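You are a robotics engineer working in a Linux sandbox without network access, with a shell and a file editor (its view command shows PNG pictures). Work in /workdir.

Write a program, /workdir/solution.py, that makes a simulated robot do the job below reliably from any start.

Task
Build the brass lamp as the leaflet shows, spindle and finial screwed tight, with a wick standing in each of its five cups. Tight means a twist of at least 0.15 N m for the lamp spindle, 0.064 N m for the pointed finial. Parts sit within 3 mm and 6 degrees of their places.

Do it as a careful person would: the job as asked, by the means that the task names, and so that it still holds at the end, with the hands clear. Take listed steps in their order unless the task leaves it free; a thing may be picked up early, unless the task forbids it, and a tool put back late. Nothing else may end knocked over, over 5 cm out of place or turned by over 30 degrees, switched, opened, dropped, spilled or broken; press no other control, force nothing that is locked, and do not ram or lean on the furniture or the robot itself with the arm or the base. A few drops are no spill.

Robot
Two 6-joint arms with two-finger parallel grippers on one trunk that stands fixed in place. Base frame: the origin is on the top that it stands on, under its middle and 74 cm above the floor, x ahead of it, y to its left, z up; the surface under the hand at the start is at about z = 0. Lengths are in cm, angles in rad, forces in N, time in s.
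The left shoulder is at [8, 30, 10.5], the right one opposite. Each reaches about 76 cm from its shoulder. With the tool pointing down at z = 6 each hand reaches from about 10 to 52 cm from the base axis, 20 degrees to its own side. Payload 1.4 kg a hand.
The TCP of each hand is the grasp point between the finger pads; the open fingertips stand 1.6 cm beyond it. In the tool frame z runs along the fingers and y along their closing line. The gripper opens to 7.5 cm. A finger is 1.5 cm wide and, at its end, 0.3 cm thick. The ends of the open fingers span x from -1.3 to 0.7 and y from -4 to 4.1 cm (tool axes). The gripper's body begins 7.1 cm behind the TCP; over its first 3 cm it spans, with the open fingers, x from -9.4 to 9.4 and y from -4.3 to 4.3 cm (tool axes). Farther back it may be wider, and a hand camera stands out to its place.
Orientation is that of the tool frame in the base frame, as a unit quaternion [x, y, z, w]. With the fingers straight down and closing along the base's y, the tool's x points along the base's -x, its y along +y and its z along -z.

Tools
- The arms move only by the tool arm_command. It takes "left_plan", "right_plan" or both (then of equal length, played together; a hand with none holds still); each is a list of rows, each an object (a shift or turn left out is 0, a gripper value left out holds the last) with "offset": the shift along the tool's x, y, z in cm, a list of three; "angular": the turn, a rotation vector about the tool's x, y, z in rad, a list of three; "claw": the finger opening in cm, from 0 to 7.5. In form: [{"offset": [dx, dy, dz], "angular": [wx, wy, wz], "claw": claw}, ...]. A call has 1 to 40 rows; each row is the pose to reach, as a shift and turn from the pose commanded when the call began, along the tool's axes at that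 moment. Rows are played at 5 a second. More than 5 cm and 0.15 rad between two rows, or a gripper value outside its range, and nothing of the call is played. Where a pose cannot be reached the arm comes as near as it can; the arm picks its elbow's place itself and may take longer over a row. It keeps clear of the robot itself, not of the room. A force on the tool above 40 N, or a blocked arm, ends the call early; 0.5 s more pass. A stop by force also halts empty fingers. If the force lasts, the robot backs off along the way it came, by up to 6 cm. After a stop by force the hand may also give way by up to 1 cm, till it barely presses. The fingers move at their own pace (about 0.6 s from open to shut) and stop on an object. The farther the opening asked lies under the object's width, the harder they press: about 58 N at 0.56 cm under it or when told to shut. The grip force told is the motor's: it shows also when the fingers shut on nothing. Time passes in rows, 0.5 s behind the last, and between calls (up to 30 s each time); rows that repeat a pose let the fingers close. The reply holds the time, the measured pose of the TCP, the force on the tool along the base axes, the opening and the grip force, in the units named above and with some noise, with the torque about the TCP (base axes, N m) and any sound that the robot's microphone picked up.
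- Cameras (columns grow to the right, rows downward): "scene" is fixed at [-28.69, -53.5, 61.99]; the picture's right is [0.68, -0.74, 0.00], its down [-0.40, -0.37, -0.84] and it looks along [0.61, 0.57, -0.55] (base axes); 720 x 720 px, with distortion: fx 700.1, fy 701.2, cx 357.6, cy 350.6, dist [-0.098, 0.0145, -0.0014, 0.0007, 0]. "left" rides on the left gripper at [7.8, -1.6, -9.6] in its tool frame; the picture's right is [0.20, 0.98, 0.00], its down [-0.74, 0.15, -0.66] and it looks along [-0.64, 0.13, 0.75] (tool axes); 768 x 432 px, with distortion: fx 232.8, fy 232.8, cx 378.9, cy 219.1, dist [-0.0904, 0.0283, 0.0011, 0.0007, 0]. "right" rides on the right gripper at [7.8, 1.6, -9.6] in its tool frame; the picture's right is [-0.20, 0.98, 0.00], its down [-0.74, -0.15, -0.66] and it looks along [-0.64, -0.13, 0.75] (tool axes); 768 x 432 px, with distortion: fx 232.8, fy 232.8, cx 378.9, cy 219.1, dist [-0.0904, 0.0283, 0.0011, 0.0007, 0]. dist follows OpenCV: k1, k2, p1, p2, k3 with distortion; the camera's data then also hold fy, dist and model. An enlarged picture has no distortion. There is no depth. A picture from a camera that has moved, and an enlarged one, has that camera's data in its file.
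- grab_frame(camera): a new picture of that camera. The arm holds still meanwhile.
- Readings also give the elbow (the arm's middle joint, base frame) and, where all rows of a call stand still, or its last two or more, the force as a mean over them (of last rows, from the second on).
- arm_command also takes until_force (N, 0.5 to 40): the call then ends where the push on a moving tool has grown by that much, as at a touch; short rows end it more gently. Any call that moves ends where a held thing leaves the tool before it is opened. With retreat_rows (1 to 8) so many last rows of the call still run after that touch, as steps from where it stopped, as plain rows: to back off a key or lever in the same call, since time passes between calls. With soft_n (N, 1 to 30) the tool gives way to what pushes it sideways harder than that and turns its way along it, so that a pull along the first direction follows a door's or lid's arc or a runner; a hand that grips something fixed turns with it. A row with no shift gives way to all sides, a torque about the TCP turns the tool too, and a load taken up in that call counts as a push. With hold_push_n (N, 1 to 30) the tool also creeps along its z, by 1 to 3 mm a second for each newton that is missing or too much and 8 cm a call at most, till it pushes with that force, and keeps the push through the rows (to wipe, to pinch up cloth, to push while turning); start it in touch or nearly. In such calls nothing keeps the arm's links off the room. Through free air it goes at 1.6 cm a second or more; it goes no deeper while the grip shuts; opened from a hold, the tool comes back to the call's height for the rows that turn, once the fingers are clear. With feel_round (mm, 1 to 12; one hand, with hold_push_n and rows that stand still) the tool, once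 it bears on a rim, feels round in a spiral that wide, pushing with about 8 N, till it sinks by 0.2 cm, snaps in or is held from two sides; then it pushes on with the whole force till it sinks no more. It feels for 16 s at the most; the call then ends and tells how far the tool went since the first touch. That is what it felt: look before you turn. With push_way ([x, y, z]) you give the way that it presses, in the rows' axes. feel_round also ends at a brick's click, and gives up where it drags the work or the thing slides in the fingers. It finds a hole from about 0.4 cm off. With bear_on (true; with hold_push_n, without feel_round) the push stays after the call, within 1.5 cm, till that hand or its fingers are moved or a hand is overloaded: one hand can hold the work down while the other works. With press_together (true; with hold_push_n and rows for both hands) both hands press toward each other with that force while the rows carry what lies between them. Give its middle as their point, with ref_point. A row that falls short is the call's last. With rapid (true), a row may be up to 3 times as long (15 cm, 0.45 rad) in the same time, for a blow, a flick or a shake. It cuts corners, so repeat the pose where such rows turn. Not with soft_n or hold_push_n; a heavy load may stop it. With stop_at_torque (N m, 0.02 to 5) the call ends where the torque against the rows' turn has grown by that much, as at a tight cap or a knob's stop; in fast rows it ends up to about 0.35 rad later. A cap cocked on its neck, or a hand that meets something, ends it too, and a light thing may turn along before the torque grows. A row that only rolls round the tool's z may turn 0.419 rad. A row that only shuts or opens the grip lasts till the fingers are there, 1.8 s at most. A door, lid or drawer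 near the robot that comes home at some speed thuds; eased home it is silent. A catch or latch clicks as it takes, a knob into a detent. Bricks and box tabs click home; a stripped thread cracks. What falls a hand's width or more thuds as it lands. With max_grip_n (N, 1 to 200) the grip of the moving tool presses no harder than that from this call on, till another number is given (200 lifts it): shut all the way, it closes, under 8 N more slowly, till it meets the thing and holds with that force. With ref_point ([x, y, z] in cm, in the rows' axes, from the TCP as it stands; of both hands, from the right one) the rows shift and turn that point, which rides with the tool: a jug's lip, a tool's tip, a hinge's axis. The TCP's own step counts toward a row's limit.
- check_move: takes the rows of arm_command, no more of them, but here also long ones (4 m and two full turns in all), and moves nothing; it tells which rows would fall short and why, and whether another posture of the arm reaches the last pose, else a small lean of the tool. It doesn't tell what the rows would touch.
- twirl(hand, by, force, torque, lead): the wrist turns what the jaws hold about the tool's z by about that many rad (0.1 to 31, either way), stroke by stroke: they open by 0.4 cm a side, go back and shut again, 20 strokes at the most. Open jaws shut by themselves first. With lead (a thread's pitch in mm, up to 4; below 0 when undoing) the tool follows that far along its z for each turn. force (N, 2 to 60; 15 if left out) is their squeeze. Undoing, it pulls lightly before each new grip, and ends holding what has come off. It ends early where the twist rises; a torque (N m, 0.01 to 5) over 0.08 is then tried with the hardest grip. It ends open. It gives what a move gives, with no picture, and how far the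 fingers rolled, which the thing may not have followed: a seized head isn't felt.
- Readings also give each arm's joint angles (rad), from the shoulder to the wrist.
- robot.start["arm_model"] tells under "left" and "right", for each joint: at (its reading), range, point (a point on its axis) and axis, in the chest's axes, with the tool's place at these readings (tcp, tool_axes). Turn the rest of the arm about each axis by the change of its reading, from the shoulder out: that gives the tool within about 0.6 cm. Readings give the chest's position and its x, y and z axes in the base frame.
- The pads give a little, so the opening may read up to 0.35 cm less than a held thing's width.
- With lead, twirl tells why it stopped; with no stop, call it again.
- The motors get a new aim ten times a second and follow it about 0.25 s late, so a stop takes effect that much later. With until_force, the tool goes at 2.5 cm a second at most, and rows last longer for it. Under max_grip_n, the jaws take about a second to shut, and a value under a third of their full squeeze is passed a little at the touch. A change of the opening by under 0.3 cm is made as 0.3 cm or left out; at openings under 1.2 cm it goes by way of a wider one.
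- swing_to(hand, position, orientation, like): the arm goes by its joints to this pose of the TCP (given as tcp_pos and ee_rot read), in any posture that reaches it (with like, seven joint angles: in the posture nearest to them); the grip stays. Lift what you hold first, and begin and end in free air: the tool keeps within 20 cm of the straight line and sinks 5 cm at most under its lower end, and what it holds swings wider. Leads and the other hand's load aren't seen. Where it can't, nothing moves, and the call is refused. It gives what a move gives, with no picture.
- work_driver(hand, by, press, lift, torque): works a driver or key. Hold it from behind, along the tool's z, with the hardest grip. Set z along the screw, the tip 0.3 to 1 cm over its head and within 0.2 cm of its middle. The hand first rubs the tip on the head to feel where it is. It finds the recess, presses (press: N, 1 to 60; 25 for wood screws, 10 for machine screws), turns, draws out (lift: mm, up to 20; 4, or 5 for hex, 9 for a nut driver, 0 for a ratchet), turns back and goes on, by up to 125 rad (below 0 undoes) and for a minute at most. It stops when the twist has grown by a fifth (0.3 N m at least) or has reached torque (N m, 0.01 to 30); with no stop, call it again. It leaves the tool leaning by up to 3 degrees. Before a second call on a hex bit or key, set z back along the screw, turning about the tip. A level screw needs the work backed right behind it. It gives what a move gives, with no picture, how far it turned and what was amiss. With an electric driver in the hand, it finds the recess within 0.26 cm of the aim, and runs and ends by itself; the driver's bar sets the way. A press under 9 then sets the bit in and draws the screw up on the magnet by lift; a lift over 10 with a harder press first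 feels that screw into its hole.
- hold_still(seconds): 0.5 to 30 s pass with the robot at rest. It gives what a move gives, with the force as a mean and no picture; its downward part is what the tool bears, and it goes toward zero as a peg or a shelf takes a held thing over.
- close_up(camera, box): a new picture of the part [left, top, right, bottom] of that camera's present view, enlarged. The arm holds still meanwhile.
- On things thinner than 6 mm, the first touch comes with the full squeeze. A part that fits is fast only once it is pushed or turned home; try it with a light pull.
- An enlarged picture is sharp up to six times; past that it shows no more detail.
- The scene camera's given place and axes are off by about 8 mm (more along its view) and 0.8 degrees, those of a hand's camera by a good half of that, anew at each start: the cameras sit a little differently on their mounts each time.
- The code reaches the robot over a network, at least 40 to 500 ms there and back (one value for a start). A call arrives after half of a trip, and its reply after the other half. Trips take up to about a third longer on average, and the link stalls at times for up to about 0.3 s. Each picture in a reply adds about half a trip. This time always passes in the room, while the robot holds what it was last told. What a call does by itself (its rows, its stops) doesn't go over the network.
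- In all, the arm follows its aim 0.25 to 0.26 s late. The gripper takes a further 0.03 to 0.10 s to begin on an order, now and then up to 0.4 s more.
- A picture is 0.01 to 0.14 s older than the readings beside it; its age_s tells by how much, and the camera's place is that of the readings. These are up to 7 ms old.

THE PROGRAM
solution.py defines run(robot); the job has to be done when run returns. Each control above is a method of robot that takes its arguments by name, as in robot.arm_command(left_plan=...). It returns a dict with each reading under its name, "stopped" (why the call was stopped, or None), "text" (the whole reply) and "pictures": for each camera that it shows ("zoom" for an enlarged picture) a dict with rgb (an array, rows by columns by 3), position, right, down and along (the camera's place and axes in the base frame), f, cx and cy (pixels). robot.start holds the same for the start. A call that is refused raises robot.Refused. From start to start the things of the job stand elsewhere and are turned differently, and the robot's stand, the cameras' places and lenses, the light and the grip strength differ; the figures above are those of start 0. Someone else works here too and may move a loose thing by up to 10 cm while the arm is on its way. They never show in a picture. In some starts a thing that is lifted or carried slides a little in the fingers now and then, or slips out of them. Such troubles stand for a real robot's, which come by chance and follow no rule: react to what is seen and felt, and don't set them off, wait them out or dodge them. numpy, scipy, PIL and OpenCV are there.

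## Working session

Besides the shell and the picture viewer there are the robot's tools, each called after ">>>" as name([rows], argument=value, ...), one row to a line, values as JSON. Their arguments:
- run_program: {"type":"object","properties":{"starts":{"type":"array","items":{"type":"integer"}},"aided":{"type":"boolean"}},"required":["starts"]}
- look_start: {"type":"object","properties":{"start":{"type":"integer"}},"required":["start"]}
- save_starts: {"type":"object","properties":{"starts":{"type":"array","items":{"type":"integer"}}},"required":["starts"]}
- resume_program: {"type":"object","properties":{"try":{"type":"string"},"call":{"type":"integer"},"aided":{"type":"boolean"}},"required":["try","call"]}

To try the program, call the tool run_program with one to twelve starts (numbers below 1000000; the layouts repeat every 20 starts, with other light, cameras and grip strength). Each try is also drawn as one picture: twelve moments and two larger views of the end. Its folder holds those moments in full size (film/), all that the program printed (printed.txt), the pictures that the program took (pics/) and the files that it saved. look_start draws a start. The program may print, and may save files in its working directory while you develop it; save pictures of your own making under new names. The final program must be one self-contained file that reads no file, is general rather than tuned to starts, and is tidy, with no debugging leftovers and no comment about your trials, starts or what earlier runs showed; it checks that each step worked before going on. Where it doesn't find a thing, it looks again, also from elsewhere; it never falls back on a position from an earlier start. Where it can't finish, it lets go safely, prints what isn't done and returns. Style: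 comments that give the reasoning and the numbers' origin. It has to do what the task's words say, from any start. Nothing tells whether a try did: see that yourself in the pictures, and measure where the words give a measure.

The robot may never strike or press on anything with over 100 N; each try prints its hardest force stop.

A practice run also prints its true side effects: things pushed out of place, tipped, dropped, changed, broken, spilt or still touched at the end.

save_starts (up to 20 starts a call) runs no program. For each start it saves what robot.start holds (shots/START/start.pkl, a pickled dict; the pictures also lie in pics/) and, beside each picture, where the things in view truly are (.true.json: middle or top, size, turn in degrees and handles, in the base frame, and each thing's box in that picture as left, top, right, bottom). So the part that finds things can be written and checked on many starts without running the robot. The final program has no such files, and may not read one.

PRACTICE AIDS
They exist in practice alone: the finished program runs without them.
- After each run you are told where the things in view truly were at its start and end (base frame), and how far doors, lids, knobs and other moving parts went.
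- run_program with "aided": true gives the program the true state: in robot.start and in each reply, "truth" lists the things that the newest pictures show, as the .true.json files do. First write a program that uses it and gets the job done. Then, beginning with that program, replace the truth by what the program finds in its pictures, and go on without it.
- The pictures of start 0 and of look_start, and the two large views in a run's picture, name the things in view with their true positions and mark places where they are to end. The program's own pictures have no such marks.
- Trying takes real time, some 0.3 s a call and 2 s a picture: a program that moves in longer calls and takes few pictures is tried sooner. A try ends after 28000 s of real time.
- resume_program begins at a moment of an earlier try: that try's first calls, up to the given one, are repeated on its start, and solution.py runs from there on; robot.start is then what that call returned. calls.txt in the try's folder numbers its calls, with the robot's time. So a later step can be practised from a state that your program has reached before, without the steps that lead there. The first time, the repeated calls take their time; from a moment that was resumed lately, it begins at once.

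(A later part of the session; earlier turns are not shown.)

```bash
cd /workdir; cat src/50_survey.py
```

```text
# --------------------------------------------------------------------------- the table seen from above
CELL = 0.4
TABLE = np.stack(np.meshgrid(np.arange(4, 64, CELL), np.arange(-62, 62, CELL), indexing="ij"), -1)


def redness(logs):
    """0 to 1. The tray scores 0.3 (where it shines) to 0.7 on the RED weights, wood and greys about 0."""
    return np.clip((logs @ np.array(RED) - 0.12) / 0.16, 0, 1)


def brassiness(logs):
    """0 to 1. Green exceeds blue by 0.8 or more in brass and 0.4 in wood, but wood is redder. A
    highlight is as white as cotton, and brighter."""
    r, g, b = np.moveaxis(logs, -1, 0)
    return np.clip(np.maximum((np.maximum(g - b - 0.25, 2.0 * g - r - b) - 0.25) / 0.2, (g - 5.45) / 0.1), 0, 1)


def paleness(logs):
    """0 to 1: cotton and paper have nearly as much blue as red, the tray and the wood 0.6 or less."""
    r, _, b = np.moveaxis(logs, -1, 0)
    return np.clip((b - r + 0.5) / 0.2, 0, 1) * np.clip((b - 3.9) / 0.3, 0, 1)


def from_above(views, z, measure, quantile=0.5):
    """What the views agree that the plane at height z looks like; NaN where none shows it."""
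    points = np.c_[TABLE.reshape(-1, 2), np.full(TABLE[..., 0].size, z)]
    layers = np.full((len(views), len(points)), np.nan)
    for layer, view in zip(layers, views):
        seen = apply(inverse(view.pose), points)
        near = np.flatnonzero(np.linalg.norm(seen, axis=1) < 3.0 * (view.pose[2, 3] - z))  # no grazing looks
        near = near[view.shows(seen[near], view.blinds[:2], 0.3)]
        uv = view.pixels(flatten(seen[near])).round().astype(int)
        layer[near] = measure(np.log(view.smooth[uv[:, 1], uv[:, 0]] + 12))
    count = np.isfinite(layers).sum(0)
    layers.sort(0)
    return layers[(np.maximum(count - 1, 0) * quantile).round().astype(int), np.arange(len(points))].reshape(TABLE.shape[:2])


def best_match(chart, pattern, yaws):
    """The pose at which pattern(x, y), +1 where the chart should be 1 and -1 where 0, agrees best
    with it, and the share of the pattern that does."""
    x, y = np.meshgrid(*[np.arange(-60, 61) * CELL] * 2, indexing="ij")
    best, pose = -np.inf, None
    for yaw in yaws:
        kernel = pattern(x * np.cos(yaw) + y * np.sin(yaw), y * np.cos(yaw) - x * np.sin(yaw)).astype(float)
        score = cv2.filter2D(np.nan_to_num(2 * chart - 1), -1, kernel / np.abs(kernel).sum(), borderType=cv2.BORDER_CONSTANT)
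        if score.max() > best:
            best, pose = score.max(), frame([*TABLE.reshape(-1, 2)[score.argmax()], 0], rot(yaw * UP))
    return pose, best


def off_tray(tray, xy):
    """How far beyond a tray's edge points lie; below 0 on it."""
    return (np.abs((xy - tray.place[:2]) @ tray.pose[:2, :2]) - TRAY_HALF).max(-1)


def tray_pattern(x, y):
    beyond = np.maximum(np.abs(x) - TRAY_HALF[0], np.abs(y) - TRAY_HALF[1])
    return np.where(beyond < 0, 1, -1) * (np.abs(beyond) < 3)


def leaflet_pattern(x, y):
    """The 42 cm wide lower edge of the leaflet: wood before it, paper behind."""
    return np.sign(x) * (np.abs(x) < 1.5) * (np.abs(y) < 21)


def foot_pattern(x, y):
    r = np.hypot(x, y)
    return np.where(r < FOOT.radius, 1, -1) * (r < 1.4 * FOOT.radius)


def trays_only(view):
    """The view with nothing in it but filled red patches, so that no edge but a tray's can be found."""
    red = cv2.morphologyEx((redness(np.log(view.smooth + 12)) > 0.5).astype(np.uint8), cv2.MORPH_OPEN, np.ones((3, 3)))
    plain = copy.copy(view)
    plain.smooth = np.full_like(view.smooth, 100)
    for patch in cv2.findContours(red, cv2.RETR_EXTERNAL, cv2.CHAIN_APPROX_SIMPLE)[0]:
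        if cv2.contourArea(patch) > 1500:
            cv2.fillConvexPoly(plain.smooth, cv2.convexHull(patch), (200, 50, 50))
    return plain


def blobs(chart):
    """Middles and radii of the round patches of a chart."""
    inside = cv2.morphologyEx((np.nan_to_num(chart) > 0.5).astype(np.uint8), cv2.MORPH_CLOSE, np.ones((2, 2)))
    depth = cv2.distanceTransform(inside, cv2.DIST_L2, 5) * CELL
    found = []
    while len(found) < 30 and depth.max() > 0.5:
        place, radius = TABLE.reshape(-1, 2)[depth.argmax()], float(depth.max())
        away = np.linalg.norm(TABLE - place, axis=2)
        found.append((TABLE[(away < radius) & (depth > 0.7 * radius)].mean(0), radius))
        depth[away < 1.25 * radius + 0.6] = 0
    return found


# --------------------------------------------------------------------------- finding the things and the arms' errors
# The first looks are taken blind, so they only draw the hand back toward its own shoulder and keep it
# well over the trays: cm ahead of the arm's base, outward and up, then heading (outward) and tilt.
FIRST_LOOKS = [(27, 0, 15, 0.0, 0.2), (28, 5, 17, -1.2, 0.3), (17, 3, 17, -0.8, 0.42), (14, 0, 14, 0.0, 0.25), (19, 2, 15, 0.6, 0.22), (18, 0, 21, -0.2, 0.55)]


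class Survey(Bench):
    def floor_at(self, xy):
        return np.array([*xy, TRAY_FLOOR if any(off_tray(tray, xy) < 0 for tray in self.trays) else 0.0])

    def refresh(self, views):
        """Gives the views the poses and blinds that follow from what is known now."""
        things = self.loose + (self.lamp() if self.foot is not None else [])
        for view in views:
            view.tool = view.arm.true_pose(view.q)
            view.pose = view.tool @ view.arm.mount()
            view.blinds = view.blinds[:2] + [(t.shape, inverse(view.pose) @ t.pose) for t in things]

    def calibrate(self, views, groups, reaches, own_fingers=True):
        """Fits the arms' errors and the places of things together, such that all outlines agree with
        all views. The things of a group move as one. The known sizes and the level table fix the
        scale and the horizon; the fingers' outlines tell the camera's mount from the wrist's errors."""
        arms = [arm for arm in (self.left, self.right) if any(view.arm is arm for view in views)]
        size = len(Arm.SPREAD)
        self.refresh(views)
        sags = [view.arm.sag(view.q) for view in views]
        pairs = [(v, g, t) for v, view in enumerate(views) for g, group in enumerate(groups) for t in group
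                 if norm(t.place - view.pose[:3, 3]) < 0.25 * view.f[0] * min(t.shape.bound, 1.2) ** 0.5
                 and len(outline(t.shape, inverse(view.pose) @ t.pose, view, 40)[0])]
        gripping = [view for view in views if own_fingers and view.gap > 2.4]
        sights = [(views[v], t.shape) for v, _, t in pairs] + [(bare(view), Shape(fingers(view.gap)[:3] + fingers(view.gap)[5:8], DARK)) for view in gripping]

        def moves(x):
            return [shifted(turned(np.eye(4), m[2] * UP, group[0].place), [m[0], m[1], 0])
                    for m, group in zip(x[size * len(arms):].reshape(-1, 3), groups)]

        def poses(x):
            errors = {arm: x[k * size:(k + 1) * size] for k, arm in enumerate(arms)}
            mounts = {arm: arm.mount(errors[arm]) for arm in arms}
            cameras = [inverse(view.arm.true_pose(view.q, errors[view.arm], sag) @ mounts[view.arm]) for view, sag in zip(views, sags)]
            moved = moves(x)
            return [cameras[v] @ moved[g] @ t.pose for v, g, t in pairs] + [inverse(mounts[view.arm]) for view in gripping]
        rest = np.zeros(3 * len(groups))
        fit = Fit(sights, poses, np.r_[np.zeros(size * len(arms)), rest], np.r_[np.tile(Arm.SPREAD, len(arms)), np.tile([3.0, 3.0, 0.2], len(groups))],
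                  reaches, x=np.r_[np.ravel([arm.errors for arm in arms]), rest], count=100)
        for k, arm in enumerate(arms):
            meant = arm.joints_for(arm.goal, arm.q)
            arm.errors = fit.x[k * size:(k + 1) * size]
            arm.goal = arm.true_pose(meant)
        for group, move in zip(groups, moves(fit.x)):
            for thing in group:
                thing.pose = move @ thing.pose
        self.refresh(views)
        return fit

    def find_tray(self, views):
        pose, agreement = best_match(from_above(views, TRAY_RIM, redness), tray_pattern, np.radians(np.arange(-90, 90, 4)))
        if agreement < 0.25:
            raise Trouble("no tray is seen under the %s hand" % views[0].arm.side)
        tray = Thing(TRAY, pose)
        self.calibrate([trays_only(view) for view in views], [[tray]], (50, 35, 25, 15, 10, 6), own_fingers=False)
        self.refresh(views)
        self.trays.append(tray)

    def find_foot(self, views):
        chart = from_above(views, 0.6, brassiness)
        for tray in self.trays:
            chart[off_tray(tray, TABLE) < 0] = 0
        chart[np.abs(TABLE[..., 1]) > 45] = 0  # both arms must reach it
        self.foot, agreement = best_match(chart, foot_pattern, [0.0])
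        if agreement < 0.4:
            raise Trouble("the lamp's foot is not seen")

    def find_leaflet(self, views):
        chart = from_above(views, 0.0, paleness)
        chart[TABLE[..., 0] < min(tray.place[0] for tray in self.trays)] = 0
        self.leaflet, agreement = best_match(chart, leaflet_pattern, np.radians(np.arange(-24, 25, 1.5)))
        if agreement < 0.4:
            raise Trouble("the leaflet is not seen")

    def fit_upright(self, views, kind, xy):
        """The best pose for an upright thing near xy, and the share of its outlines that the views bear out."""
        place = self.floor_at(xy)
        middle = place + kind.middle
        views = [v for v in views if v.shows(apply(inverse(v.pose), [middle]), v.blinds[:2])[0]]
        views = sorted(views, key=lambda v: norm(v.pose[:3, 3] - middle) / v.f[0])[:5]
        best = 0.0, None
        for yaw in np.radians([0, 18, 36, 54] if kind is OIL_DISH else [0]) if views else []:
            def pose(x):
                return frame(place + [x[0], x[1], 0], rot((yaw + x[2]) * UP))
            scale = max(v.f[0] / norm(v.pose[:3, 3] - middle) for v in views) / 10
            fit = Fit([(v, kind) for v in views], lambda x: [inverse(v.pose) @ pose(x) for v in views], np.zeros(3), [1.0, 1.0, 0.2],
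                      [max(int(reach * scale), 3) for reach in (7, 4, 2, 2)], count=60)
            support = fit.support @ fit.points / max(fit.points.sum(), 40)
            if support > best[0]:
                best = support, pose(fit.x)
        return best

    def find_parts(self, views, kinds, beyond=0.0):
        """Things of the given kinds, each at the patch that fits it best, on the trays or up to beyond cm off them."""
        free = np.min([off_tray(tray, TABLE) for tray in self.trays], 0) < beyond
        free &= (TABLE - self.leaflet[:2, 3]) @ self.leaflet[:2, 0] < -0.5
        for thing in self.loose + self.lamp()[:1]:
            free &= np.linalg.norm(TABLE - thing.place[:2], axis=2) > 0.9 * min(thing.shape.radius, 5.6)
        spots = [(xy, radius, tint) for measure, z, tint in ((brassiness, 1.0, BRASS), (paleness, 1.3, COTTON))
                 for xy, radius in blobs(from_above(views, z, measure, 0.35) * free)]
        tried = {(kind, k): self.fit_upright(views, kind, xy) for kind in set(kinds) for k, (xy, radius, tint) in enumerate(spots)
                 if (kind.tint == tint).all() and -1.0 < min(kind.radius, 4.8) - radius < 1.7}
        scores = np.array([[tried.get((kind, k), (0.0,))[0] for k in range(len(spots))] for kind in kinds]).reshape(len(kinds), -1)
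        return [Thing(kinds[i], tried[kinds[i], k][1]) for i, k in zip(*linear_sum_assignment(-scores)) if scores[i, k] > 0.45]

    def adjust(self, views, reaches):
        lamp = self.lamp()
        fit = self.calibrate(views, [lamp] + [[t] for t in self.trays + self.loose], reaches)
        self.foot = lamp[0].pose
        self.refresh(views)
        return fit

    def first_looks(self, arm):
        views = []
        for ahead, out, z, heading, tilt in FIRST_LOOKS:
            q = arm.joints_for(frame(arm.base + [ahead, out * arm.sign, z], tool_axes(heading * arm.sign, tilt)))
            if self.follow(arm, [arm.joints_for(arm.goal, arm.q), q]):
                views.append(self.look(arm))
        return views

    def varied_looks(self, arm, targets, earlier):
        """For each target a whole and an enlarged picture, from the pose that is most unlike all earlier ones."""
        views = []
        for points in targets:
            def wish(T):
                others = [v.tool for v in earlier + views] or [arm.home]
                return min(norm(T[:3, 3] - U[:3, 3]) / 15 + norm(T[:3, :3] - U[:3, :3]) for U in others)
            try:
                self.go_to_first(arm, self.viewpoints(arm, points, (8, 26), (10, 26), wish, tilts=(0.1, 0.85)))
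            except Stopped:
                raise
            except Trouble:
                continue
            self.call("hold_still", seconds=0.5)
            views += [self.look(arm), self.look(arm, points, 2.0)]
        return views

    def survey(self):
        arms = self.left, self.right
        first = [self.first_looks(arm) for arm in arms]
        views = first[0] + first[1]
        for own in first:
            self.find_tray(own)
        self.find_foot(views)
        self.find_leaflet(views)
        self.adjust(views, (14, 10, 6, 4, 3))
        self.find_leaflet(views)
        self.loose = self.find_parts(views, ALL_PARTS)
        self.adjust(views, (4, 3))
        for arm, tray, own in zip(arms, self.trays, first):
            self.jaws(arm, 3.5)
            lamp = box_points(self.foot[:3, 3], 4.5, 0, 5)
            quarters = [box_points(apply(tray.pose, [x, y, 0]), 4.0, 0.4, 2.5) for x in (-5, 5) for y in (-7, 7)]
            views += self.varied_looks(arm, quarters + [lamp] * 4, own)
            self.park(arm)
        self.adjust(views, (12, 8, 5, 4))
        self.loose = []
        self.refresh(views)
        self.loose = self.find_parts(views, ALL_PARTS)
        self.adjust(views, (5, 4, 3))

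    def missing(self):
        kinds = list(ALL_PARTS)
        for thing in self.loose + self.built + [arm.held for arm in (self.left, self.right) if arm.held]:
            kinds.remove(thing.shape)
        return kinds

    def arms_for(self, point):
        """Both arms, the one whose base is nearer first."""
        return sorted((self.left, self.right), key=lambda arm: norm(arm.base[:2] - point[:2]))

    def look_round(self, centre):
        """Looks at the table round a point from three sides, forgets what is gone and notes what has come."""
        arm = self.arms_for(centre)[0]
        self.park(self.other(arm))
        self.jaws(arm, 3.5, 200)
        views = self.varied_looks(arm, [box_points(self.floor_at(centre[:2]), 5.5, 0, 2)] * 3, [])
        self.refresh(views)
        for thing in list(self.loose):
            middle = [thing.place + thing.shape.middle]
            if norm(thing.place[:2] - centre[:2]) < 14 and sum(v.shows(apply(inverse(v.pose), middle), v.blinds[:2])[0] for v in views) >= 3:
                support, pose = self.fit_upright(views, thing.shape, thing.place[:2])
                self.note("round", thing.shape.name, support)
                if support < 0.4:
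                    self.loose.remove(thing)
        self.refresh(views)
        if views and self.missing():
            self.loose += self.find_parts(views, self.missing(), np.inf)

    def search(self, hint=None):
        """Looks for all that is missing, beginning at hint, or else with the trays."""
        spots = [apply(tray.pose, [x, y, 0])[:2] for x in (-6, 6) for y in (-8, 8) for tray in self.trays]
        if hint is not None:
            rings = [hint[:2] + r * flat(a)[:2] for r, count in ((0, 1), (9, 5), (19, 9)) for a in np.arange(count) * 2 * np.pi / count]
            spots = [xy for xy in rings if xy[0] > 8 and (xy - self.leaflet[:2, 3]) @ self.leaflet[:2, 0] < 0] + spots
        for xy in spots:
            if not self.missing():
                break
            self.note("search", xy, [k.name for k in self.missing()])
            self.look_round(xy)


def bare(view):
    plain = copy.copy(view)
    plain.blinds = []
    return plain
```

```bash
cd /workdir; cat src/60_work.py
```

```text
# --------------------------------------------------------------------------- picking and stacking
def grip_pose(kind, place, heading, tilt):
    """The tool's pose that has an upright part's axis in the middle of the pads."""
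    axes = tool_axes(heading, tilt)
    return frame(place + kind.tip * UP - 0.25 * flat(heading) - axes @ FINGERTIP, axes)


def carrying(hold, place, heading):
    """The tool's pose that has a part, posed at hold in the tool's frame, upright at a place."""
    axis = hold[:3, 2]
    axes = tool_axes(heading, np.arctan2(-axis[0], -axis[2]))
    axes = rot(np.cross(axes @ axis, UP)) @ axes
    return frame(place - axes @ hold[:3, 3], axes)


def slid(held, x):
    """A held thing's pose, shifted by x[:3], turned by x[3:6] about the pinch and by x[6] about its own axis."""
    pinch = apply(held.pose, [0, 0, held.shape.tip + 0.4])
    return shifted(turned(held.pose, x[3:6], pinch), x[:3]) @ frame(R=rot(x[6] * UP))


def opening_for(kind):
    return kind.width + 1.6


HOVER = 5.0  # over the tallest loose part, the spindle
CLEAR = 0.45  # share of an outline with a clear edge by it that counts as having seen the thing


class Gone(Trouble):
    """A thing is not where it was."""

    def __init__(self, thing):
        super().__init__("the %s is not where it was" % thing.shape.name)
        self.thing = thing


class Hands(Survey):
    def lamp_heading(self, arm, kind, hold, place, enough=0.5):
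        """The heading nearest the arm's own direction at which it can bring a held part down over a place."""
        space = self.space(arm, kind.width + 1.0, loaded=False)
        space.other = space.other[:1]  # the other arm makes room when the time comes
        for turn in sorted(np.arange(-1.5, 1.51, 0.15), key=abs):
            heading = arm.bearing(place) + turn
            if space.least([carrying(hold, place + z * UP, heading) for z in (0.6, 2.0, 4.0)]) > enough:
                return heading
        return None

    def grasps(self, arm, thing, goal, best_tilt):
        """Ways to take an upright thing that also let it be brought to goal, the best first."""
        kind, found = thing.shape, []
        space = self.space(arm, opening_for(kind), without=thing)
        space.other = space.other[:1]
        for tilt in np.radians([46, 42, 38, 34, 30, 26, 22, 16]):
            if self.lamp_heading(arm, kind, inverse(grip_pose(kind, np.zeros(3), 0.0, tilt)), goal) is None:
                continue
            for turn in np.radians(np.arange(-132, 133, 12)):
                G = grip_pose(kind, thing.place, arm.bearing(thing.place) + turn, tilt)
                # The fingertips have to go near the floor, so the test is made with them a little higher.
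                room = space.least([shifted(G, z * UP) for z in (0.6, HOVER)])
                if room > 0.55:
                    found.append((3 * min(room, 0.85) - 0.3 * abs(turn) - 1.5 * abs(tilt - best_tilt), G))
        return [G for _, G in sorted(found, key=lambda pair: -pair[0])]

    def look_at(self, arm, thing, T=None, margin=0.5):
        view = self.look(arm, apply(thing.pose if T is None else T, thing.shape.points[::4]), margin)
        view.blinds += [(t.shape, inverse(view.pose) @ t.pose) for t in self.loose + self.lamp() if t is not thing]
        return view

    def check_round(self, arm):
        """Makes sure that the loose things near the hand still stand where they did."""
        view = self.look(arm)
        self.refresh([view])
        for thing in self.loose:
            if norm(thing.place - view.pose[:3, 3]) < 25:
                fit = Fit([(view, thing.shape)], lambda x: [inverse(view.pose) @ shifted(thing.pose, x)], np.zeros(3), [0.3, 0.3, 0.15], (6, 4, 3), count=60)
                self.note("near", thing.shape.name, fit.points[0], fit.support[0])
                if fit.points[0] >= 25 and fit.support[0] < 0.2:
                    raise Gone(thing)

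    def check_place(self, arm, thing, reach=0.5):
        """Measures an upright thing afresh from where the hand is."""
        view = self.look_at(arm, thing, margin=reach + 0.3)
        before = inverse(view.pose) @ thing.pose
        seen, _ = best_shift(view, thing.shape, before, reach / norm(before[:3, 3]))
        start = (view.pose @ seen)[:3, 3] - thing.place
        fit = Fit([(view, thing.shape)], lambda x: [inverse(view.pose) @ shifted(thing.pose, x[:3]) @ frame(R=rot(x[3] * UP))],
                  np.zeros(4), [0.3, 0.3, 0.1, 0.1], (10, 7, 5, 4), x=np.r_[start, 0])
        self.note("place", thing.shape.name, fit.x, fit.support, fit.points)
        if fit.support[0] < CLEAR:
            raise Gone(thing)
        thing.pose = shifted(thing.pose, fit.x[:3]) @ frame(R=rot(fit.x[3] * UP))

    def check_hold(self, arm):
        """Measures how the part lies between the fingers, which leave it free only to slide along the
        pads and to swing about the closing line. Tells by how much that has changed."""
        held = arm.held
        if arm.gap < held.shape.width - 1.0:
            raise Trouble("the %s is not between the fingers" % held.shape.name)
        view = self.look_at(arm, held, arm.pose @ held.pose, 0.9)
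        best = None
        for start in ([0, 0, 0], [0.4, 0.4, 0], [0, 0, 0.25], [0, 0, -0.25], [-0.4, 0.4, 0], [0.4, -0.4, 0], [0.8, 0.8, 0]):
            fit = Fit([(view, held.shape)], lambda x: [inverse(arm.mount()) @ slid(held, x)], np.zeros(7),
                      [0.3, 0.1, 0.3, 0.015, 0.1, 0.015, 0.1], (20, 14, 10, 7, 5, 4), x=[start[0], 0, start[1], 0, start[2], 0, 0])
            if best is None or fit.support[0] > best.support[0] + 0.05:
                best = fit
            if best.support[0] > 0.75:
                break
        self.note("hold", held.shape.name, best.x, best.support, best.points, arm.gap)
        if best.support[0] < CLEAR:
            raise Trouble("the %s does not lie in the fingers as it should" % held.shape.name)
        held.pose = slid(held, best.x)
        return norm(best.x[:3]) + 2 * abs(best.x[4])

    def hover(self, arm, grasps):
        """Goes over the first of the grasps that there is a way to."""
        for G in grasps[:8]:
            try:
                self.travel(arm, shifted(G, HOVER * UP))
            except Stopped:
                raise
            except Trouble:
                continue
            if self.in_reach(arm, self.postures(arm, spaced([arm.goal, G], 10.0))):
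                return G
        raise Trouble("the %s arm finds no way to the part" % arm.side)

    def pick(self, arm, thing, grasps):
        kind = thing.shape
        self.jaws(arm, opening_for(kind), 200)
        G = self.hover(arm, grasps)
        heading, tilt = heading_of(G), tilt_of(G)
        self.note("grasp", kind.name, np.degrees([heading, tilt]))
        self.check_round(arm)
        for height in (1.0, 0.0):
            self.check_place(arm, thing)
            G = grip_pose(kind, thing.place, heading, tilt)
            self.correct(arm, shifted(G, height * UP))
        self.settle(arm, G)
        hold = inverse(arm.pose) @ thing.pose
        hold[:3, 3] -= [0, apply(hold, [0, 0, kind.tip])[1], 0]  # the fingers centre it
        self.jaws(arm, 0.0, kind.squeeze)
        self.loose.remove(thing)
        arm.held, arm.taken = Thing(kind, hold), G
        self.move(arm, shifted(G, HOVER * UP), speed=6.0)
        self.check_hold(arm)

    def let_go(self, arm, opening):
        self.jaws(arm, min(opening, 7.5))
        arm.held = None

    def watch(self, worker, poses):
        """Puts the other hand where it leaves the worker room for these poses and its camera sees the
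        top of the lamp across the worker's line of sight in the last of them."""
        arm, top = self.other(worker), self.foot[:3, 3] + ROD_TOP * UP
        heading, hand = heading_of(poses[-1]), hand_balls(worker, 5.0)[::2]
        room = np.vstack([np.vstack([moved_balls(T, hand), link_balls(worker, q)])
                          for T, q in ((T, worker.joints_for(T)) for T in poses) if q is not None])

        def across(T):
            way = (top - (T @ arm.mount())[:3, 3]) * [1, 1, 0]
            return abs(np.cross(flat(heading), way)[2]) / norm(way)
        if arm.watching and across(arm.goal) > 0.6 and ball_gap(self.space(worker).other, room) > 3.5:
            return
        self.note("watch")
        self.jaws(arm, 7.5, 200)
        self.go_to_first(arm, self.viewpoints(arm, box_points(top, 4.0, -3, 4), (20, 38), (ROD_TOP + 1.5, ROD_TOP + 7),
                                              lambda T: across(T) - norm(T[:3, 3] - top) / 50, room))
        arm.watching = True

    def fit_lamp(self, views, marks, part, pose, spread, yaws=(0.0,)):
        """Fits the lamp's place and turn, by some of its things (marks), together with one part.
        pose(x, lamp) is that part's pose for parameters x of the given spread. Gives x, the lamp's
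        pose as the first view has it, and the support of the part and of the marks in each view."""
        size, shapes = len(spread), [part] + [t.shape for t in marks]
        sights = [(view, shape) for view in views for shape in shapes]
        local = [inverse(self.foot) @ t.pose for t in marks]
        whole = [(t.shape, inverse(self.foot) @ t.pose) for t in self.lamp()]

        def lamp(x):
            return shifted(self.foot, x[size:size + 3]) @ frame(R=rot(x[size + 3] * UP))

        def poses(x):
            # The two arms' own measures of the room differ by a millimetre or two.
            cameras = [inverse(shifted(view.pose, k * x[-3:])) for k, view in enumerate(views)]
            return [C @ T for C in cameras for T in [pose(x[:size], lamp(x))] + [lamp(x) @ L for L in local]]

        def blinds(x, k):
            first, now = k - k % len(shapes), poses(x)
            foot = now[first + 1] @ inverse(local[0])
            return [(part, now[first])] + [(shape, foot @ L) for shape, L in whole]
        best = None
        for yaw in yaws:
            prior = np.r_[np.zeros(size + 3), yaw, np.zeros(3)]
            fit = Fit(sights, poses, prior, np.r_[spread, [0.2] * 3, 0.1, [0.2] * 3], (20, 14, 10, 7, 5, 4), blinds=blinds)
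            if best is None or fit.support @ fit.points > best.support @ best.points:
                best = fit
        self.note("lamp", part.name, best.x, best.support, best.points)
        self.drawn(sights, poses(best.x))
        good, count = ((best.support * best.points).reshape(len(views), -1), best.points.reshape(len(views), -1))
        return (best.x[:size], lamp(best.x), good[:, 0] / np.maximum(count[:, 0], 15), good[:, 1:].sum(1) / np.maximum(count[:, 1:].sum(1), 15))

    def follow_lamp(self, pose):
        self.foot = shifted(pose, -pose[2, 3] * UP)

    def aim(self, arm, target, marks):
        """Measures, with both cameras, the held part's hold and where a point of the lamp (given in the
        foot's frame) lies in this arm's own measure."""
        held = arm.held
        points = np.vstack([apply(arm.pose, held.points[::4]), box_points(apply(self.foot, target), 0.8, -2.5, 0)]
                           + [t.points[::4] for t in marks if t.shape is OIL_DISH])
        views = [self.look(a, points, 0.4) for a in (arm, self.other(arm))]
        x, lamp, own, seen = self.fit_lamp(views, marks, held.shape, lambda x, _: views[0].tool @ slid(held, x), [0.15, 0.04, 0.15, 0.01, 0.04, 0.01, 0.1])
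        if own[0] < CLEAR:
            raise Trouble("the %s does not lie in the fingers as it did" % held.shape.name)
        if seen.max() < CLEAR:
            raise Trouble("the lamp is not where it was")
        held.pose = slid(held, x)
        self.follow_lamp(lamp)
        return apply(lamp, target)

    def inspect(self, arms, part, above=0.0, yaws=(0.0,)):
        """How far a part of the lamp stands off its place (cm) and leans (degrees); None if it is not seen
        there. above: how much higher it is expected."""
        lamp = self.lamp()
        own = lamp[2 + self.built.index(part)]
        marks = [t for t in lamp if t is not own and t.shape is not WICK and t.points[:, 2].max() > own.place[2] - 3.0]
        points = np.vstack([own.points[::4], own.points[::4] + above * UP, box_points(own.place, 1.5, -2.0, 0)]
                           + [t.points[::4] for t in marks if t.shape is OIL_DISH and len(yaws) > 1])
        views = [self.look(arm, points, 0.6) for arm in arms]
        x, pose, seen, _ = self.fit_lamp(views, marks, part.shape, lambda x, lamp: lamp @ shifted(part.pose, above * UP) @ nudge(np.r_[x, 0]),
                                         [0.15, 0.15, 0.3, 0.04, 0.04], yaws)
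        if seen.max() < CLEAR:
            return None
        self.follow_lamp(pose)
        return x[:3] + above * UP, float(np.degrees(norm(x[3:])))
```

```bash
cd /workdir; cat src/70_job.py; cat dev/logger.py
```

```text
# --------------------------------------------------------------------------- the job
class Thread:
    """A screwed part: the top of the stud that it goes on, how far over its seat it stands when the
    thread begins, the pitch, the twist asked for, and the grips that are tried to give that."""

    def __init__(self, top, run, pitch, twist, grips):
        self.top, self.run, self.pitch, self.twist, self.grips = top, run, pitch, twist, grips


# The pads slip at about 0.0095 N m for each newton of grip, so the grip doses the twist. The whole
# lamp turns on the table from about 0.3 N m on.
THREADS = {SPINDLE: Thread(ROD_TOP, 0.75, 0.125, 0.15, (18, 24, 28, 34, 42)),
           FINIAL: Thread(21.3, 0.6, 0.1, 0.064, (12, 15, 18, 22, 27))}
RUNNING_GRIP = 7.0


class Job(Hands):
    def poses_at_lamp(self, kind, hold, place, heading):
        """The poses that a hand needs room for to put a part on the lamp."""
        swings = [carrying(hold, place, heading + turn) for turn in (0.9, -0.9) if kind in THREADS]
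        return swings + [carrying(hold, place + z * UP, heading) for z in (min(self.seat() - place[2], 0.0), 3.0)]

    def fetch(self, kind, goal, best_tilt):
        """Picks up a part of a kind, such that it can be brought to goal. Gives the arm."""
        if not any(t.shape is kind for t in self.loose):
            self.search()
        things = sorted((t for t in self.loose if t.shape is kind), key=lambda t: norm(t.place[:2] - goal[:2]))
        if not things:
            raise Trouble("the %s is not found" % kind.name)
        for choice in (0, 1):
            for thing in things:
                arm = self.arms_for(thing.place)[choice]
                grasps = self.grasps(arm, thing, goal, best_tilt)
                if grasps:
                    hold = inverse(grasps[0]) @ thing.pose
                    heading = self.lamp_heading(arm, kind, hold, goal)
                    self.watch(arm, [grasps[0], shifted(grasps[0], HOVER * UP)] + self.poses_at_lamp(kind, hold, goal, heading))
                    self.pick(arm, thing, grasps)
                    return arm
        raise Trouble("there is no way to take the %s" % kind.name)

    def bring(self, arm, place):
        """Carries the held part to 3 cm over a place. Gives the hand's heading there."""
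        heading = self.lamp_heading(arm, arm.held.shape, arm.held.pose, place, 0.3)
        if heading is None:
            raise Trouble("the %s cannot be brought to its place as it is held" % arm.held.shape.name)
        self.travel(arm, carrying(arm.held.pose, place + 3.0 * UP, heading))
        self.watch(arm, self.poses_at_lamp(arm.held.shape, arm.held.pose, place, heading))
        self.check_hold(arm)
        return heading

    def line_up(self, arm, heading, target, marks):
        """Brings the held part to 3 mm over a point of the lamp. Gives that point in the arm's own measure."""
        self.correct(arm, carrying(arm.held.pose, apply(self.foot, target) + 1.0 * UP, heading))
        place = self.aim(arm, target, marks())
        self.correct(arm, carrying(arm.held.pose, place + 0.4 * UP, heading))
        self.settle(arm, carrying(arm.held.pose, place + 0.3 * UP, heading))
        return place

    def sink(self, arm, pose, speed=1.5):
        """A careful step down. Gives by how much the hand has been held up."""
        self.correct(arm, pose, speed=speed)
        lag = arm.pose[2, 3] - arm.goal[2, 3]
        self.note("sink", arm.pose[:3, 3] - arm.goal[:3, 3], arm.force)
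        return lag

    def back_off(self, arm):
        self.withdraw(arm, 1.2 * UP, 1.5 * UP - 4.5 * flat(heading_of(arm.goal)))

    def stack(self, kind):
        """Slides a part down the rod."""
        # The farther the hand leans, the lower it can go before its body meets the rod's top.
        arm = self.fetch(kind, apply(self.foot, ROD_TOP * UP), 0.8 if self.seat() < 6 else 0.6)
        heading = self.bring(arm, apply(self.foot, ROD_TOP * UP))

        def at(z):
            return carrying(arm.held.pose, np.r_[top[:2], z], heading)
        for _ in range(4):
            top = self.line_up(arm, heading, ROD_TOP * UP, lambda: self.lamp()[1:2])
            if all(self.sink(arm, at(top[2] - depth)) < 0.55 for depth in (0.2, 0.6, 1.0)) and self.check_hold(arm) < 0.4:
                break
            self.note("blocked")
            self.correct(arm, at(top[2] + 1.5))
            self.check_hold(arm)
        else:
            raise Trouble("the %s does not go onto the rod" % kind.name)
        space, low = self.space(arm, opening_for(kind), loaded=False), self.seat() + 0.15
        while space.least([at(low)]) < 0.5 and low < top[2] - 1.2:
            low += 0.2
        for z in np.linspace(top[2] - 1.0, low, int((top[2] - 1.0 - low) / 2.5) + 2)[1:]:
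            if self.sink(arm, at(z), 4.0) > 0.55:
                break
        self.note("low", low - self.seat())
        pose = arm.pose @ arm.held.pose
        self.let_go(arm, opening_for(kind))
        if kind is OIL_DISH:  # the lamp's frame turns with the only part that is not round
            self.foot = frame(self.foot[:3, 3], rot(np.arctan2(pose[1, 0], pose[0, 0]) * UP))
        self.built.append(Thing(kind, frame(self.seat() * UP)))
        self.back_off(arm)
        found = self.inspect([arm], self.built[-1])
        self.note("seated", kind.name, found)

    def sweep(self, arm, kind, place, tilt):
        """The headings between which the hand can swing round a part on the lamp, the higher first."""
        space, middle, ends = self.space(arm, kind.width + 1.2, loaded=False), arm.bearing(place), []
        for way in (1, -1):
            turn = 0.0
            while turn < 1.1 and space.least([grip_pose(kind, place + z * UP, middle + way * (turn + 0.1), tilt) for z in (0.25, 0.9)]) > 0.3:
                turn += 0.05
            ends.append(middle + way * turn)
        return ends

    def stroke(self, arm, kind, place, tilt, headings, grip, advance):
        """Grips at the first heading and swings round the part's axis to the second, so that the part
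        turns clockwise, and lets go. Gives the twist read at the end."""
        def arc(first, last, drop):
            return [grip_pose(kind, place - w * drop * UP, first + w * (last - first), tilt) for w in np.linspace(0, 1, 12)[1:]]
        back = arc(headings[0] + wrap(heading_of(arm.goal) - headings[0]), headings[0], 0.0)
        self.move(arm, *back)
        self.settle(arm, back[-1], 0.12, 2)
        self.jaws(arm, 0.0, grip)
        if abs(arm.gap - kind.width) > 0.5:
            raise Trouble("the %s is not between the fingers" % kind.name)
        self.move(arm, *arc(*headings, advance), keep_bias=True)
        twist = arm.torque[2]
        self.note("stroke", grip, arm.pose[:3, 3] - arm.goal[:3, 3], arm.force, twist, arm.gap)
        self.jaws(arm, kind.width + 1.1)
        return twist

    def screw(self, kind):
        """Sets a part on its stud and screws it tight."""
        thread, seat = THREADS[kind], self.seat()
        arm = self.fetch(kind, apply(self.foot, thread.top * UP), 0.75)
        heading = self.bring(arm, apply(self.foot, thread.top * UP))
        watcher = self.other(arm)
        for _ in range(4):
            top = self.line_up(arm, heading, thread.top * UP, lambda: self.lamp()[1:2] if kind is SPINDLE else self.lamp()[-1:])
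            for depth in np.arange(0.0, thread.top - seat - thread.run + 0.7, 0.2):
                if self.sink(arm, carrying(arm.held.pose, top - depth * UP, heading)) > 0.22 and arm.force[2] > 3:
                    break
            under = self.aim(arm, seat * UP, self.lamp()[-1:])
            off = (arm.pose @ arm.held.pose)[:3, 3] - under
            self.note("entered", off)
            if off[2] < thread.run + 0.18 and norm(off[:2]) < 0.3:
                break
            self.correct(arm, carrying(arm.held.pose, top + 1.5 * UP, heading))
        else:
            raise Trouble("the %s does not go onto its thread" % kind.name)
        axis = np.r_[top[:2], under[2]]
        tilt = max(np.radians([38, 42, 46, 50, 54]), key=lambda tilt: -np.diff(self.sweep(arm, kind, axis, tilt))[0] - abs(tilt - 0.8))
        high, low = self.sweep(arm, kind, axis, tilt)
        self.note("sweep", np.degrees([tilt, high, low, heading]))
        # The first turn is made under the push, so that the thread catches.
        last = max(low, heading - 0.8)
        self.move(arm, *[turned(arm.goal, w * (last - heading) * UP, axis) for w in np.linspace(0, 1, 7)[1:]], keep_bias=True)
        self.let_go(arm, kind.width + 1.1)
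        self.built.append(Thing(kind, frame(seat * UP)))
        advance, gap, free = thread.pitch * (high - low) / (2 * np.pi), thread.run, []
        for _ in range(14):
            for _ in range(int(np.clip(gap / advance, 2, 5))):
                free.append(self.stroke(arm, kind, axis + gap * UP, tilt, (high, low), RUNNING_GRIP, advance))
                gap = max(gap - advance, 0.0)
            found = self.inspect([watcher], self.built[-1], gap)
            self.note("gap", gap, found)
            if found is None:
                raise Trouble("the %s is not seen on its thread" % kind.name)
            gap = max(found[0][2], 0.0)
            if gap < 0.1:
                break
        rest = np.median(free[:10])
        middle = (high + low) / 2
        for _ in range(12):
            twist = self.stroke(arm, kind, axis, tilt, (high, low), thread.grips[0], 0.05) - rest
            if twist > 0.0095 * thread.grips[0] / 2:
                break
        for grip in thread.grips[1:]:
            twists = [self.stroke(arm, kind, axis, tilt, (middle + 0.25, middle - 0.25), grip, 0.1) - rest for _ in range(2)]
            if min(twists) > 1.25 * thread.twist + 0.02:
                break
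        else:
            raise Trouble("the %s does not get tight" % kind.name)
        self.note("tight", kind.name, rest, twists)
        self.back_off(arm)
        found = self.inspect([arm, watcher], self.built[-1], 0.0, np.radians([0, -24, 24]))
        self.note("seated", kind.name, found)

    def set_wick(self, cup):
        floor = np.r_[cup, next(t for t in self.built if t.shape is OIL_DISH).place[2] + CUP_FLOOR]
        arm = self.fetch(WICK, apply(self.foot, floor), 0.6)
        heading = self.bring(arm, apply(self.foot, floor))
        # The fingertips do not fit into the cup beside the wick, so they stop just over its rim.
        place = self.line_up(arm, heading, floor + (CUP_RIM - CUP_FLOOR) * UP, lambda: [t for t in self.lamp() if t.shape is OIL_DISH])
        target = carrying(arm.held.pose, place - (CUP_RIM - CUP_FLOOR - 0.25) * UP, heading)
        self.sink(arm, shifted(target, 0.3 * UP))
        self.sink(arm, target)
        self.let_go(arm, WICK.width + 1.0)
        self.built.append(Thing(WICK, frame(floor)))
        self.withdraw(arm, 3.5 * UP, speed=4.0, keep_bias=True)
        found = self.inspect([arm, self.other(arm)], self.built[-1])
        self.note("seated", "wick", found)

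    def recover(self, trouble):
        for arm in (self.left, self.right):
            if arm.held:
                hint = (arm.pose @ arm.held.pose)[:3, 3]
                if "left the tool" not in str(trouble) and arm.gap > arm.held.shape.width - 1.0:
                    raise trouble
                self.let_go(arm, 5.0)
                self.withdraw(arm, 3.0 * UP)
                return self.search(hint)
        if isinstance(trouble, Gone):
            self.loose.remove(trouble.thing)
            arm = min((self.left, self.right), key=lambda arm: norm(arm.goal[:3, 3] - trouble.thing.place))
            self.withdraw(arm, max(HOVER + 2 - arm.goal[2, 3], 0.5) * UP)
            return self.search(trouble.thing.place)
        raise trouble

    def attempt(self, step, argument):
        for _ in range(4):
            try:
                return step(argument)
            except Trouble as trouble:
                self.note("TROUBLE", trouble)
                self.recover(trouble)
        raise Trouble("too many tries")

    def build(self):
        self.survey()
        self.search()
        self.note("SURVEYED", len(self.loose))
        for kind in STACK:
            self.attempt(self.stack, kind)
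        for kind in THREADS:
            self.attempt(self.screw, kind)
        for cup in sorted(CUPS, key=lambda cup: -norm(apply(self.foot, [*cup, 0]) - self.right.base)):
            self.attempt(self.set_wick, cup)
        for arm in (self.right, self.left):
            self.park(arm)


def run(robot):
    job = Job(robot)
    try:
        job.build()
    except Trouble as trouble:
        print("Not done:", trouble)
import pickle as _pk, time as _time, traceback as _tb
np.set_printoptions(precision=2,suppress=True,linewidth=250)
LOG=[]; NOTES=[]; _T0=_time.time()
_call=Body.call
def _now():
    for l in LOG[::-1]:
        if 'time' in l[2]: return l[2]['time']
    return 0
def _logged(self,name,**k):
    r=_call(self,name,**k)
    LOG.append((name,k,{a:b for a,b in r.items() if a!='pictures'},{c:{a:b for a,b in p.items() if a!='rgb'} for c,p in r.get('pictures',{}).items()}))
    if r['stopped']: _note(self,'STOP',name,r['stopped'][:90])
    for line in r['text'].split('\n'):
        if 'heard' in line: _note(self,'HEARD',line)
    return r
Body.call=_logged
def _note(self,*w):
    s='%d %.0fs '%(len(LOG),_now())+' '.join('%.2f'%x if isinstance(x,(float,np.floating)) else str(x) for x in w); NOTES.append(s)
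    with open('notes.txt','a') as f: f.write(s+'\n')
    if w[0].isupper() and w[0]!='SURVEYED': print(s[:150])
Body.note=_note
def _drawn(self,sights,poses):
    ims={}
    for (v,s),C in zip(sights,poses):
        im=ims.setdefault(id(v),v.rgb[:,:,::-1].astype(np.uint8).copy())
        p,n=outline(s,C,v,120)
        if len(p):
            for u in v.pixels(flatten(apply(C,p))): cv2.circle(im,tuple((u*16).astype(int).tolist()),12,(0,255,0),-1,cv2.LINE_AA,4)
    cv2.imwrite('fit_%04d.jpg'%len(LOG),np.hstack([i[::-1,::-1] for i in ims.values()]))
Body.drawn=_drawn
_run=run
def run(robot):
    try: _run(robot)
    except Exception: print(_tb.format_exc()[-700:])
    finally:
        print('calls',len(LOG),'sim %.0f real %.0f cpu %.0f'%(_now(),_time.time()-_T0,_time.process_time()))
        _pk.dump(LOG,open('log.pkl','wb'))
        _pk.dump({k:(v if k!='pictures' else {c:{a:b for a,b in p.items() if a!='rgb'} for c,p in v.items()}) for k,v in robot.start.items()},open('start.pkl','wb'))
```

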